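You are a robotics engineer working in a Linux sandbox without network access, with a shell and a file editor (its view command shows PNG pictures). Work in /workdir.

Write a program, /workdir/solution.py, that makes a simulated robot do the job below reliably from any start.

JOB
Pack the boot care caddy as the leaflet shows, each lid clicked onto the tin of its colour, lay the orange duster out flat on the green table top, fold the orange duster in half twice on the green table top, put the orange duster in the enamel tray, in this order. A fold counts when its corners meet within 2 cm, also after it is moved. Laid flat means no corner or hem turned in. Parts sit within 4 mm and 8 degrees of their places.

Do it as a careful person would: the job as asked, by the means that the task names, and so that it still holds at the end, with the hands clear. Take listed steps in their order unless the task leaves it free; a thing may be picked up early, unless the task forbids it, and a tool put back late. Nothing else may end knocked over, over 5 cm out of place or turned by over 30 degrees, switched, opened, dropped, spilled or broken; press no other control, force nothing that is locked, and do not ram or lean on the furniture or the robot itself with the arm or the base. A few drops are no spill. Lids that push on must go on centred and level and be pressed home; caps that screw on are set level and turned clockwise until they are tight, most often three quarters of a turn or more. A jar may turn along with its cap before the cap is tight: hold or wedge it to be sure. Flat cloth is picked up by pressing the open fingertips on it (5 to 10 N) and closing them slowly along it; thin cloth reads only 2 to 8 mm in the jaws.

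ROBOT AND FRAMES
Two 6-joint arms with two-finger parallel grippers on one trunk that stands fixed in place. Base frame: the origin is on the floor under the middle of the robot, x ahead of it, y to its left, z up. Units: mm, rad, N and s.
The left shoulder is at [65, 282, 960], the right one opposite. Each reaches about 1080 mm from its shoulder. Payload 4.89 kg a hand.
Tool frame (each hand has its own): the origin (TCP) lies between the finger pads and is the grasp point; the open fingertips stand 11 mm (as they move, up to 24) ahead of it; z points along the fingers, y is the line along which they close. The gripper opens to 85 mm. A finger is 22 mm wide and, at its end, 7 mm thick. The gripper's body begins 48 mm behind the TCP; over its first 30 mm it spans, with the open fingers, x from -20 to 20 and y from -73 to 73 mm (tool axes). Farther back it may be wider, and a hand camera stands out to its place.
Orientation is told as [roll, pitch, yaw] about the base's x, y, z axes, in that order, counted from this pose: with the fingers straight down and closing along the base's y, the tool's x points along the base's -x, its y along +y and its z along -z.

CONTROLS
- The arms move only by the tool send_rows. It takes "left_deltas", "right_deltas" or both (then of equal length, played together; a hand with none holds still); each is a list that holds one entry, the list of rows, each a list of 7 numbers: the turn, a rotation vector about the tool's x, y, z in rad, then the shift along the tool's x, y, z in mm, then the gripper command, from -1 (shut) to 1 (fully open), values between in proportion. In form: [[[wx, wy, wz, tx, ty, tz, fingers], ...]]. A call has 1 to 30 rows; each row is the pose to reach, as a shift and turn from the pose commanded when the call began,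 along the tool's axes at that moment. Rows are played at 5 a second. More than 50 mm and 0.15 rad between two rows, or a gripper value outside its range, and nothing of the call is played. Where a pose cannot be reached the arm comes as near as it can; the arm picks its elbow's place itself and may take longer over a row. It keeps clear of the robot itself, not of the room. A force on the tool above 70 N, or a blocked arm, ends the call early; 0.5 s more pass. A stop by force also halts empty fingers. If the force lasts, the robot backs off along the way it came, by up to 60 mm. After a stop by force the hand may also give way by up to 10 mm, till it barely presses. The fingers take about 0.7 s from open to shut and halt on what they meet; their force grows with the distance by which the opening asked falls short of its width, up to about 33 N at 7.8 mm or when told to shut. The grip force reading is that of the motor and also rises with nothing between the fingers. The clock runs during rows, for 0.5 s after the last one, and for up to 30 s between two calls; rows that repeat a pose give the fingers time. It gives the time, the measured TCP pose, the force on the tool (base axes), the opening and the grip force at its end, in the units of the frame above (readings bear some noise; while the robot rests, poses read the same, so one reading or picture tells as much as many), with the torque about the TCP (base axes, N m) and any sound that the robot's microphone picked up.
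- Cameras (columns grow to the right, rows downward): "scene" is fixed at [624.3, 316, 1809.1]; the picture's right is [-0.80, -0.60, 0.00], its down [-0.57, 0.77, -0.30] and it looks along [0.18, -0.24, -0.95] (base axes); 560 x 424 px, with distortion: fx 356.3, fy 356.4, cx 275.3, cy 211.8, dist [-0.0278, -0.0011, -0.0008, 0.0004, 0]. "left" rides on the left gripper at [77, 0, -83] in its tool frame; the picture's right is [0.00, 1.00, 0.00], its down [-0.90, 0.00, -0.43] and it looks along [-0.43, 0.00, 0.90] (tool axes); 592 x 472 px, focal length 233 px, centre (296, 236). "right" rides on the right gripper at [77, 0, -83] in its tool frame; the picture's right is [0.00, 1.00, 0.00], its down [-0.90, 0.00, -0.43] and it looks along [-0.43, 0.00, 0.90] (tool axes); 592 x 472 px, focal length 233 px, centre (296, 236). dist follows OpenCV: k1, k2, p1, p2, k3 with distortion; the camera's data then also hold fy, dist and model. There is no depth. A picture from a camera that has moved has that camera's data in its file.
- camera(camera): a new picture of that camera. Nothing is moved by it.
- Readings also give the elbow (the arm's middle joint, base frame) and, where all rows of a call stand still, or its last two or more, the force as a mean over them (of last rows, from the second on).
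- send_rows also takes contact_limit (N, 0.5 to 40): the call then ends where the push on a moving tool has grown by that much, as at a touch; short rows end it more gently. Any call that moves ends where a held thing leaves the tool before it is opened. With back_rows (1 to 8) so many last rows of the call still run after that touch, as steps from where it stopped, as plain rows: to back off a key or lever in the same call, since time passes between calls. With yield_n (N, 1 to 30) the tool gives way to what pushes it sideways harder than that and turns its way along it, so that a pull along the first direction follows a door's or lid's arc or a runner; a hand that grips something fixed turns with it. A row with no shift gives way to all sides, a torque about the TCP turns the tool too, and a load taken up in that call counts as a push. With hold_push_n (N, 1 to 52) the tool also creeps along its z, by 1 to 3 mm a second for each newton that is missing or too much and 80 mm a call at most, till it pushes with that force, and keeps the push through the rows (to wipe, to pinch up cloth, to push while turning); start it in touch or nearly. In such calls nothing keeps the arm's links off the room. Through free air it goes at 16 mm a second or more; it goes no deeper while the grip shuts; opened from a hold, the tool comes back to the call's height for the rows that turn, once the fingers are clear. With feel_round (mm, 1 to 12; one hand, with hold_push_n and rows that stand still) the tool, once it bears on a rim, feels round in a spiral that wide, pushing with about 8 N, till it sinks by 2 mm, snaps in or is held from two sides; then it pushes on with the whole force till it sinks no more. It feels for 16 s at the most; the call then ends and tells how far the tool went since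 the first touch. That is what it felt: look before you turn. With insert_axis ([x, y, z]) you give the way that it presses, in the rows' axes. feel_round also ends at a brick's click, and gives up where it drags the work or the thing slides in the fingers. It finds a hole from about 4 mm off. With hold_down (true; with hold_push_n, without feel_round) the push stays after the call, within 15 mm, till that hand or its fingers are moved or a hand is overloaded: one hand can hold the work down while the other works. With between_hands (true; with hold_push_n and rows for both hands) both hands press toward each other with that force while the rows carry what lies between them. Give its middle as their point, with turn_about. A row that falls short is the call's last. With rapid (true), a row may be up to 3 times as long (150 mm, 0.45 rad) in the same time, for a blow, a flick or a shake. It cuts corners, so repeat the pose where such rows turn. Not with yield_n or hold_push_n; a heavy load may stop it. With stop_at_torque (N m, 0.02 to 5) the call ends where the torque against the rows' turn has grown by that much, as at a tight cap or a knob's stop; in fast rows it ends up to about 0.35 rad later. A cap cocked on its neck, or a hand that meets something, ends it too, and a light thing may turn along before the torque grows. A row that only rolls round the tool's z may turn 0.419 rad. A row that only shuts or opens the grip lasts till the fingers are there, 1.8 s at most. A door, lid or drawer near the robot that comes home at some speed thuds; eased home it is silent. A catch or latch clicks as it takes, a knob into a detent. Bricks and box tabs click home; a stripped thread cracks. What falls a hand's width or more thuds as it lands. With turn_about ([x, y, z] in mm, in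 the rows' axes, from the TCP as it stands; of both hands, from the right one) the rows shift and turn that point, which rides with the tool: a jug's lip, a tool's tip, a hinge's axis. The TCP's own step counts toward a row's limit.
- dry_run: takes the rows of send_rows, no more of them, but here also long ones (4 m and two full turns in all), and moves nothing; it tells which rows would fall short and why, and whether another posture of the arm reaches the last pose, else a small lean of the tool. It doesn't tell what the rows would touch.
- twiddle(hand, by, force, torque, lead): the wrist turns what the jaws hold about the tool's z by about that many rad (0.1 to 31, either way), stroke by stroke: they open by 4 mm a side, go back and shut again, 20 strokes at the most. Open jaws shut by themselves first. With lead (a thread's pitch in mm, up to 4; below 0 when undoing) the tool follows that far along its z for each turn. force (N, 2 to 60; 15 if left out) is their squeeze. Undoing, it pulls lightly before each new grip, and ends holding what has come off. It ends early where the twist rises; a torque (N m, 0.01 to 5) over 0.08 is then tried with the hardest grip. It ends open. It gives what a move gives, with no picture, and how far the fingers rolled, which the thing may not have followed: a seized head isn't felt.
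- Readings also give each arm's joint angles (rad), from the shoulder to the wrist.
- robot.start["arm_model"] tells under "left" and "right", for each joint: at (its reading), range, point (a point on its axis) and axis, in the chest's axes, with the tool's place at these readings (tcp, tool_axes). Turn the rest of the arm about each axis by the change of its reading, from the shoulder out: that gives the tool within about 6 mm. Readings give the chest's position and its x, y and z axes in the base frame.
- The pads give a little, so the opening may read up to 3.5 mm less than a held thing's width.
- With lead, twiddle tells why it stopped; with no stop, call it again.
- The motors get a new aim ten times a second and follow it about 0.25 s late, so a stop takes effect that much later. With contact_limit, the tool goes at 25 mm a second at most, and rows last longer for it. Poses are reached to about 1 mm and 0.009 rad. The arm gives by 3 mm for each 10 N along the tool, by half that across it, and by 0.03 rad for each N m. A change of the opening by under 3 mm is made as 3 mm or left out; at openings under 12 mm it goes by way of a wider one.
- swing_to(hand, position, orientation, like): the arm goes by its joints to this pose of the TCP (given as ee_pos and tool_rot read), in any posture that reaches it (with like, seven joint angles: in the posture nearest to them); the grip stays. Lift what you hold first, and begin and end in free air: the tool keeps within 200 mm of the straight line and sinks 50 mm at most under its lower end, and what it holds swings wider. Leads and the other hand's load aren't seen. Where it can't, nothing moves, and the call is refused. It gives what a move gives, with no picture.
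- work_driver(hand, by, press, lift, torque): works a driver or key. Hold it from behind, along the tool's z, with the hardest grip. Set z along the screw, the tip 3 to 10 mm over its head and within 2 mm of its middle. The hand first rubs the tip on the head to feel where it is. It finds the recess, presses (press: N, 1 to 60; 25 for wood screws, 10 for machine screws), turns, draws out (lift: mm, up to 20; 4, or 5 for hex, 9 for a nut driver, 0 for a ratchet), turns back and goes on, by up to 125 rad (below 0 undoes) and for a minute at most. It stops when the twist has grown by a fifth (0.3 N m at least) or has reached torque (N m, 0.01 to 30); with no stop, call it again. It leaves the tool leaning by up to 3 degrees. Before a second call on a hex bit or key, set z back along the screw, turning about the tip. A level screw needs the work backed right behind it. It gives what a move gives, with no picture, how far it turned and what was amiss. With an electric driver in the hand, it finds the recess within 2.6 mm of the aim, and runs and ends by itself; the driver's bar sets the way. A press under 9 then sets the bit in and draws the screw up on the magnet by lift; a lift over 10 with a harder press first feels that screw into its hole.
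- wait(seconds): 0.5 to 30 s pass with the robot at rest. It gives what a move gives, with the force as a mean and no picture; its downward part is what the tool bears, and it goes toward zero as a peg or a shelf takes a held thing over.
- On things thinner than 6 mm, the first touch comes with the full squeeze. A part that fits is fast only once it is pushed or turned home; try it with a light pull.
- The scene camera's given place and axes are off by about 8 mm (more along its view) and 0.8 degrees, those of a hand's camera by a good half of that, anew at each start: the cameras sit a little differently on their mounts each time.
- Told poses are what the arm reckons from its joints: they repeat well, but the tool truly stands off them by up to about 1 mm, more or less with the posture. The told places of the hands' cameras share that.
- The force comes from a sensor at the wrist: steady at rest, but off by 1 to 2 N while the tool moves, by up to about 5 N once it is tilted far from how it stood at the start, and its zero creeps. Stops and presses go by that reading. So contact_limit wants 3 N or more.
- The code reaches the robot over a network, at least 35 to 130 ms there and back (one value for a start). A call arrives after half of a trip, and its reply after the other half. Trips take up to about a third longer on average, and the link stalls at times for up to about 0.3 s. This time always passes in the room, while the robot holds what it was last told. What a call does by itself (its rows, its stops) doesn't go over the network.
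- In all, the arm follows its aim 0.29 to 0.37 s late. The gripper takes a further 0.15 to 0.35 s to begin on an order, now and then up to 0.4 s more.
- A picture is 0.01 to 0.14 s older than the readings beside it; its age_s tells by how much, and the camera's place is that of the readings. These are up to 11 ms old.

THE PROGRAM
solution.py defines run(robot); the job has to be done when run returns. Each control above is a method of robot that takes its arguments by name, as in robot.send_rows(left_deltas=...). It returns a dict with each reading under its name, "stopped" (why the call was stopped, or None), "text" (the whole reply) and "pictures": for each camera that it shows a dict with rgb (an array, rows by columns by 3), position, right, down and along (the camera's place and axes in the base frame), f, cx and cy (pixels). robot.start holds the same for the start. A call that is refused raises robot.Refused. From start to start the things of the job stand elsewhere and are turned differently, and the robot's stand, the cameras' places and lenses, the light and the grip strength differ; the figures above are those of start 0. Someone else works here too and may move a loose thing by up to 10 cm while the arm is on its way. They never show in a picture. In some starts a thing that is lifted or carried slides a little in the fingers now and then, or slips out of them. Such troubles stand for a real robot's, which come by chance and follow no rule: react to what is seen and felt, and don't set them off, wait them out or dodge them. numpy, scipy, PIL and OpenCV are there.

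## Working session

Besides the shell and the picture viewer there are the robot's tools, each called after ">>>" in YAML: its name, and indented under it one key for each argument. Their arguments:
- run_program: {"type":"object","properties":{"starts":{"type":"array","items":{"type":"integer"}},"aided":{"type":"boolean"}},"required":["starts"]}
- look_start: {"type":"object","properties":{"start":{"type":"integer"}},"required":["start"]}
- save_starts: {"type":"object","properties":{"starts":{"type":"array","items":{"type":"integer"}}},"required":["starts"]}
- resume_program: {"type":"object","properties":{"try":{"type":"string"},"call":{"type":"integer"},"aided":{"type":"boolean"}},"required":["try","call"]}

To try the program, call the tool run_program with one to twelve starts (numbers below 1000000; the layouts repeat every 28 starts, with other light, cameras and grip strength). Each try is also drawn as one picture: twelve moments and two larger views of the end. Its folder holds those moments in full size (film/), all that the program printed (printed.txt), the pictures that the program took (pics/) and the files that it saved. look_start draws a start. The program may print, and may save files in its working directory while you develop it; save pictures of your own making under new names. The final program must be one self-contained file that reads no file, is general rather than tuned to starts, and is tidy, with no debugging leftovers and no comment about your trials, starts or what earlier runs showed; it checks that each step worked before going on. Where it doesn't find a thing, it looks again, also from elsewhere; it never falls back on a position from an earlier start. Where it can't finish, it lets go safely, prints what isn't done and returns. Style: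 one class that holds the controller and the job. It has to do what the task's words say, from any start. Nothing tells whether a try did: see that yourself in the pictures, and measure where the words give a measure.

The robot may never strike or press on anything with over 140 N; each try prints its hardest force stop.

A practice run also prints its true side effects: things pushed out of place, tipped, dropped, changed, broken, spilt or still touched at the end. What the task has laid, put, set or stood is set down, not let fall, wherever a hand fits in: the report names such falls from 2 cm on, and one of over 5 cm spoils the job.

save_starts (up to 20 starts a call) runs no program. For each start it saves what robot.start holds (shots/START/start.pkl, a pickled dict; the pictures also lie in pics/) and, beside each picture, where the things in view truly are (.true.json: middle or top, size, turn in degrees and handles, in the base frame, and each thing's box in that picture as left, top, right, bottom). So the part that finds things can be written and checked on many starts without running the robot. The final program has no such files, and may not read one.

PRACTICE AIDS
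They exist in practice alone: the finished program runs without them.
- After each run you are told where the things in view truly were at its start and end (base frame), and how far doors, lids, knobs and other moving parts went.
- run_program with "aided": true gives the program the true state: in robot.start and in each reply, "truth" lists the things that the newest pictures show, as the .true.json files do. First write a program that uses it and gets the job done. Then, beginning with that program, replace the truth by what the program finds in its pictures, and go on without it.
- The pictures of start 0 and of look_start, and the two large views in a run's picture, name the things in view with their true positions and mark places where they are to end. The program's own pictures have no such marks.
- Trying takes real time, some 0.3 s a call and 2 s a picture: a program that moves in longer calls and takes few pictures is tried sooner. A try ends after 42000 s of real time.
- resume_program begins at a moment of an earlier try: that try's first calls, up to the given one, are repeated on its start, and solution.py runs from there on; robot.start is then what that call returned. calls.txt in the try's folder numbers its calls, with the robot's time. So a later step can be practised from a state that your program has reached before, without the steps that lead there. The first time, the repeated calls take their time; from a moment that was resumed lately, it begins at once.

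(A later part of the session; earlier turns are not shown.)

View /workdir/v/a.png

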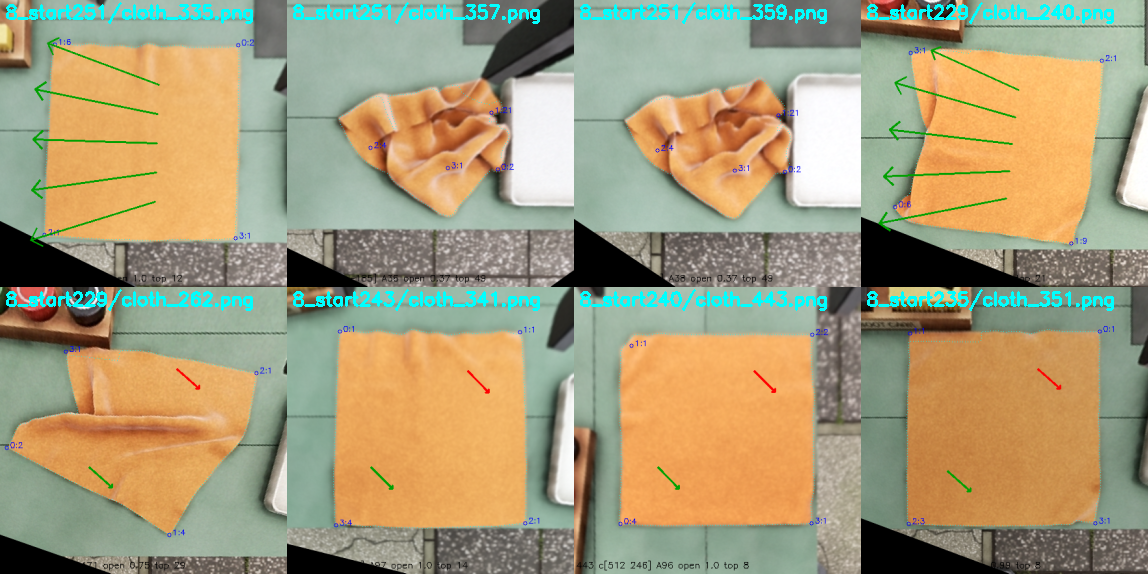

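```bash
cd /workdir && wc -l src/*.py && cat src/a_head.py src/b_motion.py
```

```text
   213 src/a_head.py
   186 src/b_motion.py
   258 src/c_vision.py
   161 src/d_survey.py
   259 src/e_caddy.py
   931 src/f_cloth.py
    19 src/y_run.py
   120 src/z_debug.py
  2147 total
"""Packs the boot care caddy, then flattens and folds the duster and lays it in the tray."""
import itertools
from types import SimpleNamespace

import cv2
import numpy as np
from scipy import ndimage
from scipy.optimize import least_squares
from scipy.spatial.transform import Rotation

TABLE, TABLE_DEPTH = 740.0, 520.0
UP = np.array([0.0, 0.0, 1.0])
DOWNWARD = np.diag([-1.0, 1.0, -1.0])
SIDE, OTHER = {"left": 1, "right": -1}, {"left": "right", "right": "left"}
LENS = np.array([77.0, 0.0, -83.0])

# Half length, half width and height of each shape, whose frame sits in the middle of its foot.
SIZE = {"caddy": (125, 58, 26), "tin": (25, 25, 34), "lid": (28.5, 28.5, 12),
        "brush": (48, 14, 34), "bottle": (14, 14, 75), "tray": (100, 95, 25)}
# Where the foot of each part belongs in the caddy's frame, in the order of the leaflet.
SEATS = {"black tin": (-92, 22, 12), "red tin": (-24, 22, 12), "green tin": (44, 22, 12),
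         "black lid": (-92, 22, 38), "red lid": (-24, 22, 38), "green lid": (44, 22, 38),
         "black brush": (-62, -35, 12), "yellow brush": (62, -35, 12), "oil bottle": (103, 22, 12)}
# Height of the fingertips over the foot of a part when it is gripped.
GRIP_HEIGHT = {"tin": 18, "lid": 2, "brush": 19, "bottle": 27}
CADDY, TRAY = "wooden caddy", "white tray"
# The length of the duster's side.
SHEET = 300.0
# How often the duster is looked at and worked on before it is given up.
ROUNDS = 40
# The bottle's outline as radius and height, from its foot to the top of its cap.
BOTTLE = np.array([(0, 0.9), (14, 0.9), (14, 15.3), (14, 44), (13.8, 51), (8.8, 62.5), (8.8, 73.6), (0, 73.6)])


def unit(v):
    return v / np.maximum(np.linalg.norm(v, axis=-1, keepdims=True), 1e-9)


def turn(vector):
    return Rotation.from_rotvec(vector).as_matrix()


def spin(angle):
    return turn(angle * UP)


def wrap(angle):
    return (angle + np.pi) % (2 * np.pi) - np.pi


def snap(angle, base, parts=4):
    """The nearest to an angle of the headings that divide the circle into equal parts, starting at base."""
    return angle + wrap(parts * (base - angle)) / parts


def heading(v):
    return np.arctan2(v[1], v[0])


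def ramp(x, low, high):
    return np.clip((x - low) / (high - low), 0, 1)


def toward(angle):
    return np.array([np.cos(angle), np.sin(angle)])


def patch(xs, ys):
    """Points that cover a level rectangle."""
    return np.array(list(itertools.product(np.linspace(*xs, 7), np.linspace(*ys, 7))))


def depth_in(rim, place):
    """How far a place lies within an outline."""
    return cv2.pointPolygonTest(rim.astype(np.float32), tuple(map(float, place)), True)


def at(xy, z):
    return np.array([xy[0], xy[1], z], float)


def shape_of(name):
    return name.split()[-1]


def circle(radius, z, count, centre=(0, 0)):
    """Points on a level circle, with their tangents."""
    angles = (np.arange(count) + 0.5) * 2 * np.pi / count
    out = np.stack([np.cos(angles), np.sin(angles), 0 * angles], 1)
    return at(centre, z) + radius * out, np.cross(UP, out)


def stretch(a, b, count):
    """Points along a straight edge, short of its ends, with their tangents."""
    a, b = np.asarray(a, float), np.asarray(b, float)
    share = (np.arange(count)[:, None] + 1) / (count + 1)
    return a + share * (b - a), np.tile(unit(b - a), (count, 1))


def rectangle(half_x, half_y, z, gap, centre=(0, 0)):
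    """The four sides of a level rectangle, counter-clockwise."""
    corners = [at(centre, z) + (sx * half_x, sy * half_y, 0) for sx, sy in ((-1, -1), (1, -1), (1, 1), (-1, 1))]
    return [stretch(a, b, max(4, int(np.linalg.norm(b - a) / gap)))
            for a, b in zip(corners, corners[1:] + corners[:1])]


def distance_to(shape, points, hollow=False):
    """Signed distance from points, given in a shape's frame, to its bounding solid or to the walls of that."""
    half_x, half_y, height = SIZE[shape]
    if half_x == half_y:
        radius = np.interp(points[..., 2], *BOTTLE[4:7].T[::-1]) if shape == "bottle" else half_x
        sides = [np.hypot(points[..., 0], points[..., 1]) - radius]
    else:
        sides = [abs(points[..., 0]) - half_x, abs(points[..., 1]) - half_y]
    if hollow:
        sides = [abs(np.max(sides, 0) + 6) - 6]
    sides = np.stack(sides + [abs(points[..., 2] - height / 2) - height / 2])
    return np.linalg.norm(np.maximum(sides, 0), axis=0) + np.minimum(sides.max(0), 0)


def outline(name, eye):
    """Edges of a thing as seen from eye: points, tangents and whether they brighten outward."""
    shape, edges = shape_of(name), []
    if shape == "lid":
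        edges = [(*circle(16.75, 12, 36), 1), (*circle(20.3, 12, 36), -1)]
    elif shape == "tin":
        far = np.linalg.norm(eye) > 170
        edges = [(*circle(24.6, 34, 48), -1)] + [(*circle(22.15, 34, 48), 1)] * int(far and name != "green tin")
    elif name == "black brush":
        edges = [(*side, 0) for side in rectangle(46.7, 13.2, 33.8, 4) for _ in range(3 if side[1][0, 1] else 1)]
    elif shape == "brush":
        for top, low in zip(rectangle(47.5, 13.7, 33.3, 4), rectangle(47.7, 14, 20, 4)):
            facing = np.cross(top[1][0], UP) @ (eye - top[0][0]) > 0
            side = top if not facing else (low[0][::2], low[1][::2])
            edges += [(*side, 0)] * (3 if side[1][0, 1] else 1)
    elif shape == "tray":
        for top, low in zip(rectangle(100, 95, 25, 8), rectangle(100, 95, 1, 8)):
            points, tangents = low if np.cross(top[1][0], UP) @ (eye - top[0][0]) > 0 else top
            edges += [(points[2:-2], tangents[2:-2], -1)]
    elif shape == "caddy":
        for top, low in zip(rectangle(125.2, 58.2, 26, 6), rectangle(125, 58, 0, 12)):
            facing = np.cross(top[1][0], UP) @ (eye - top[0][0]) > 0
            edges += [(*top, 0)] + [(*low, 0)] * int(facing)
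        for part, seat in SEATS.items():
            if shape_of(part) == "brush":
                edges += [(*side, 0) for side in rectangle(48.8, 14.85, 26, 6, seat)]
            elif shape_of(part) != "lid":
                radius = SIZE[shape_of(part)][0] * 1.012 + 0.35
                edges += [(*circle(radius, 26, int(radius * 1.2), seat), 0)]
    else:
        rim, tangents = circle(1, 0, 28)
        facing = []
        for (r0, z0), (r1, z1) in zip(BOTTLE, BOTTLE[1:]):
            facing.append((z1 - z0) * (rim @ eye - r0) - (r1 - r0) * (eye[2] - z0) > 0)
            limb = (r0 + (r1 - r0) * (eye[2] - z0) / (z1 - z0)) / np.hypot(*eye[:2]) if z1 > z0 else 2
            for side in (-1, 1) if abs(limb) < 1 else ():
                out = spin(heading(eye) + side * np.arccos(limb))[:, 0]
                edges += [(*stretch(r0 * out + z0 * UP, r1 * out + z1 * UP, int((z1 - z0) / 3)), 0)]
        for (r, z), below, above in zip(BOTTLE[1:], facing, facing[1:]):
            shown = (below != above) | (below & (z in BOTTLE[[2, 3, 5], 1]))
            edges += [((r * rim + z * UP)[shown], tangents[shown], 0)]
    points, tangents = (np.concatenate([edge[k] for edge in edges]) for k in (0, 1))
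    return points, tangents, np.concatenate([np.full(len(edge[0]), edge[2]) for edge in edges])


def fingertip(width):
    """How far the fingertips stand ahead of the TCP at this opening."""
    return np.sqrt(57.0 ** 2 - (width / 2 - 5) ** 2) - 31.9


def hand_hulls(width):
    """Corners of convex pieces that together cover the gripper, in the tool frame."""
    tip, half = fingertip(width), width / 2
    pieces = [[(11, half, tip), (11, half + 7, tip), (11, half, tip - 38), (11, half + 11, tip - 33)],
              [(14, half + 2, tip - 38), (14, half + 24, tip - 33), (20, half, tip - 46),
               (20, 8, -58), (14, half + 30, tip - 52), (14, max(half + 31, 50), -62)]]
    hulls = [np.array([(sx * x, side * y, z) for x, y, z in piece for sx in (-1, 1)], float)
             for piece in pieces for side in (-1, 1)]
    return hulls + [np.array(list(itertools.product((-30, 30), (-36, 36), (-70, -54))), float)]


def tool_axes(yaw, pitch=0.0):
    """Fingers down, the camera's side facing away from yaw; pitch leans the fingertips toward yaw."""
    return spin(yaw) @ turn((0, -pitch, 0)) @ DOWNWARD


def pointing(direction, lean):
    """The rotation vector that leans downward fingers so far toward a heading."""
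    return lean * np.cross(at(toward(direction), 0), UP)


def split(axes):
    """The level rotation vector and the yaw that make up a tool's orientation."""
    sideways = np.cross(-UP, axes[:, 2])
    lean = unit(sideways) * np.arctan2(np.linalg.norm(sideways), -axes[2, 2])
    return lean, heading(-(turn(-lean) @ axes)[:, 0])


def compose(outer, inner):
    return outer[0] + outer[1] @ inner[0], outer[1] @ inner[1]


def invert(pose):
    return -pose[0] @ pose[1], pose[1].T


def raised(pose, by):
    return pose[0] + by * UP, pose[1]


class Job:
    """The controller and the job."""

    def __init__(self, robot):
        self.robot = robot
        self.state = dict(robot.start)
        self.opening = {hand: 85.0 for hand in SIDE}
        self.table_colour, self.mount, self.calibrated = {}, {}, set()
        self.heard = []
        self.things, self.packed = {}, []
        self.table = None
        self.packer = "left"
        self.pinched = {}
        self.largest, self.tried = 0.0, []
        self.ground = self.bench = self.duster = self.loose = None
        self.lifts, self.misses = itertools.count(), 0

    # ---------------------------------------------------------------- moving

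    def pose(self, hand):
        axes = Rotation.from_euler("xyz", self.state[hand + "_tool_rot"]).as_matrix() @ DOWNWARD
        return np.array(self.state[hand + "_ee_pos"], float), axes

    def width(self, hand):
        return float(np.clip(self.state[hand + "_width"], 0, 85))

    def force(self, hand):
        return np.array(self.state[hand + "_contact_force"], float)

    def shoulder(self, hand):
        return np.array(self.state["chest position"]) + (60, 420 * SIDE[hand], 0)

    def posture(self, hand, pose):
        """The stretch from shoulder to wrist, the arm's heading and the wrist's roll and bend for a tool pose."""
        position, axes = pose
        x, y, z = position - 242 * axes[:, 2] - self.shoulder(hand)
        radius = np.sqrt(max(x * x + y * y - 133.5 ** 2, 1))
        bearing = np.arctan2(y, x) + SIDE[hand] * np.arctan2(133.5, radius)
        cos, sin = np.cos(bearing), np.sin(bearing)
        link = axes.T @ (-sin, cos, 0)
        link = np.array([-link[1], link[0], 0]) / max(np.hypot(link[0], link[1]), 1e-6)
        offset = 100 * axes @ link
        out = offset[0] * cos + offset[1] * sin
        reach = np.hypot(radius - out, z - offset[2])
        forearm = np.arccos(np.clip((reach ** 2 + 392 ** 2 - 425 ** 2) / (2 * 392 * reach), -1, 1))
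        bend = np.arctan2(radius - out, z - offset[2]) + forearm + np.arctan2(offset[2], out)
        return reach, bearing, np.arctan2(link[1], -link[0]), bend

    def reaches(self, hand, pose, margin=0):
        reach, _, roll, bend = self.posture(hand, pose)
        return 170 < reach < 811 - margin and abs(roll) < 2.75 and bend < 4.68

    def limbs(self, hand, pose):
        """Balls that cover the forearm, wrist and hand at a tool pose, as centres and radii."""
        position, axes = pose
        bearing = spin(self.posture(hand, pose)[1])
        inward = -SIDE[hand] * bearing[:, 1]
        link = unit(np.cross(axes[:, 2], bearing[:, 1])) * np.sign(-axes[2, 2])
        third = position - 242 * axes[:, 2]
        second = third - 100 * link
        first = second - 127 * inward
        span = first - self.shoulder(hand)
        length = min(np.linalg.norm(span), 816)
        along = (length ** 2 + 425 ** 2 - 392 ** 2) / (2 * length)
        elbow = (self.shoulder(hand) + along * unit(span)
                 + np.sqrt(max(425 ** 2 - along ** 2, 0)) * np.cross(unit(span), bearing[:, 1]))
        pieces = [(elbow, first, 46), (first - 20 * inward, second, 48), (second - 20 * link, third, 48),
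                  (third - 20 * axes[:, 2], position - 80 * axes[:, 2], 48),
                  (position + axes @ (0, -35, -40), position + axes @ (0, 35, -40), 25),
                  (position + axes @ (40, 0, -110), position + axes @ LENS, 32)]
        return (np.concatenate([np.linspace(a, b, 8) for a, b, _ in pieces]),
                np.repeat([radius for *_, radius in pieces], 8))

    def gap(self, poses):
        """The room between the two arms at these tool poses; a hand without one stays where it is."""
        (left, left_radii), (right, right_radii) = (self.limbs(hand, poses.get(hand) or self.pose(hand)) for hand in SIDE)
        return (np.linalg.norm(left[:, None] - right, axis=-1) - left_radii[:, None] - right_radii).min()

    def passable(self, tracks):
        """Tells whether the arms keep clear of each other along these tracks."""
        least = min(12, self.gap({}) - 3)
        return all(self.gap({hand: row[:2] for hand, row in zip(tracks, rows)}) >= least for rows in zip(*tracks.values()))

    def dodge(self, hand, track):
        """A free hand's track, bent round the other arm where it is high enough; it ends as near to its goal as it can."""
        rows = [(*self.pose(hand), track[0][2])] + track
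        for size, angle in itertools.product((45, 90, 160, 260), (0, 0.8, -0.8, 1.6, -1.6, 2.4, -2.4)):
            offset = at(size * toward(SIDE[hand] * (np.pi / 2 + angle)), 0)
            poses = self.route(hand, [(position + ramp(position[2] - TABLE, 45, 130) * offset, axes) for position, axes, _ in rows], 49)
            if self.passable({hand: poses}) and all(
                    pose[0][2] < TABLE + 50 or not self.table or self.room(pose, 85, self.things) > 0 for pose in poses):
                back = self.path(hand, poses[-1], track[-1][:2], 25)
                poses += itertools.takewhile(lambda pose: self.gap({hand: pose}) > 16, back)
                self.P('dodge', hand, size, angle, poses[-1][0] - track[-1][0])  #DBG
                return [(*pose, track[-1][2]) for pose in poses + poses[-1:] * 2]
        raise RuntimeError("the arms would meet")

    def path(self, hand, start, goal, step=45.0):
        """Poses from start to goal, turning the way round that the wrist allows."""
        (lean0, yaw0), (lean1, yaw1) = split(start[1]), split(goal[1])
        (bearing0, roll0), (bearing1, roll1) = self.posture(hand, start)[1:3], self.posture(hand, goal)[1:3]
        likely = wrap(bearing1 - bearing0) - (roll1 - roll0)
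        swing = likely + wrap(yaw1 - yaw0 - likely)
        count = int(max(np.linalg.norm(goal[0] - start[0]) / step,
                        np.hypot(swing, np.linalg.norm(lean1 - lean0)) / 0.135)) + 1
        poses = []
        for share in np.arange(1, count + 1) / count:
            position = start[0] + share * (goal[0] - start[0])
            axes = turn(lean0 + share * (lean1 - lean0)) @ tool_axes(yaw0 + share * swing)
            poses.append((position, axes))
        return poses

    def within_reach(self, hand, pose):
        """The pose, drawn toward the shoulder as far as the arm needs."""
        inward = unit((self.shoulder(hand) - pose[0]) * (1, 1, 0))
        for _ in range(3):
            pose = pose[0] + inward * max(self.posture(hand, pose)[0] - 812, 0), pose[1]
        return pose

    def play(self, tracks, **options):
        """Plays each hand's list of (position, axes, opening); tells why it stopped early, if it did."""
        count = max(map(len, tracks.values()))
        tracks = {hand: track + track[-1:] * (count - len(track)) for hand, track in tracks.items()}
        if not self.passable(tracks):
            if options or any(hand in self.pinched for hand in tracks):
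                raise RuntimeError("the arms would meet")
            return any([self.play({hand: self.dodge(hand, track)}) for hand, track in tracks.items()])
        origins = {hand: self.pose(hand) for hand in SIDE}
        for first in range(0, count, 30):
            deltas = {}
            for hand, track in tracks.items():
                rows, (origin, frame) = track[first:first + 30], origins[hand]
                deltas[hand + "_deltas"] = [[[*Rotation.from_matrix(frame.T @ axes).as_rotvec().tolist(),
                                              *((position - origin) @ frame).tolist(), 2 * opening / 85 - 1]
                                             for position, axes, opening in rows]]
                origins[hand], self.opening[hand] = rows[-1][:2], rows[-1][2]
            self.state.update(self.robot.send_rows(**deltas, **options))
            self.heard += [line for line in self.state["text"].splitlines() if line.startswith("heard")]
            if self.state["stopped"]:
                break
        return self.state["stopped"]

    def route(self, hand, goals, step=45.0):
        poses = [self.pose(hand)]
        for goal in goals:
            poses += self.path(hand, poses[-1], goal, step)
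        rows = poses[:1]
        for pose in poses[1:]:
            rows += self.path(hand, rows[-1], self.within_reach(hand, pose), 49.0)
        return rows[1:]

    def move(self, hand, *goals, opening=None, step=45.0, settle=0, **options):
        opening = self.opening[hand] if opening is None else float(opening)
        track = [(*pose, opening) for pose in self.route(hand, goals, step)]
        return self.play({hand: track + track[-1:] * settle}, **options)

    def grip(self, hand, opening, rows=2):
        return self.play({hand: [(*self.pose(hand), float(opening))] * rows})

    def travel(self, hand, goal, height, **options):
        """Goes to a pose with the TCP no lower than height while it moves sideways."""
        here = self.pose(hand)
        goals = [raised(here, height - here[0][2])] if here[0][2] < height - 2 else []
        goals += [raised(goal, height - goal[0][2])] if goal[0][2] < height - 2 else []
        return self.move(hand, *goals, goal, **options)

    def press(self, hand, force, rows, **options):
        """Pushes straight down with this force."""
        position, axes = self.pose(hand)
        return self.play({hand: [(position, axes, self.opening[hand])] * rows},
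                         hold_push_n=force, insert_axis=(-UP @ axes).tolist(), **options)

    def park(self, hand):
        """Takes a hand out of the way, high up in front of its own shoulder."""
        place = at(self.shoulder(hand) + (400, 0, 0), TABLE + 290)
        if np.linalg.norm(self.pose(hand)[0] - place) > 20:
            self.travel(hand, (place, tool_axes(0)), TABLE + 160)

    def room(self, pose, opening, things):
        """How much room the hand has at a pose, from these things and from the leaflets behind the table."""
        hulls = hand_hulls(opening)
        local = np.concatenate([((hull[:, None] + hull) / 2)[np.triu_indices(len(hull))] for hull in hulls] + [[LENS]])
        points = pose[0] + local @ pose[1].T
        girth = np.where(np.arange(len(points)) == len(points) - 1, 30, 0)
        gaps = [self.table.back - 35 + 0.25 * (points[:, 2] - TABLE) - points @ self.table.axes[:, 1]]
        gaps += [distance_to(shape_of(name), (points - position) @ axes, name == TRAY) for name, (position, axes) in things.items()
                 if np.linalg.norm(position[:2] - pose[0][:2]) < 130 + SIZE[shape_of(name)][0]]
        return (np.min(gaps, 0) - girth).min()
```

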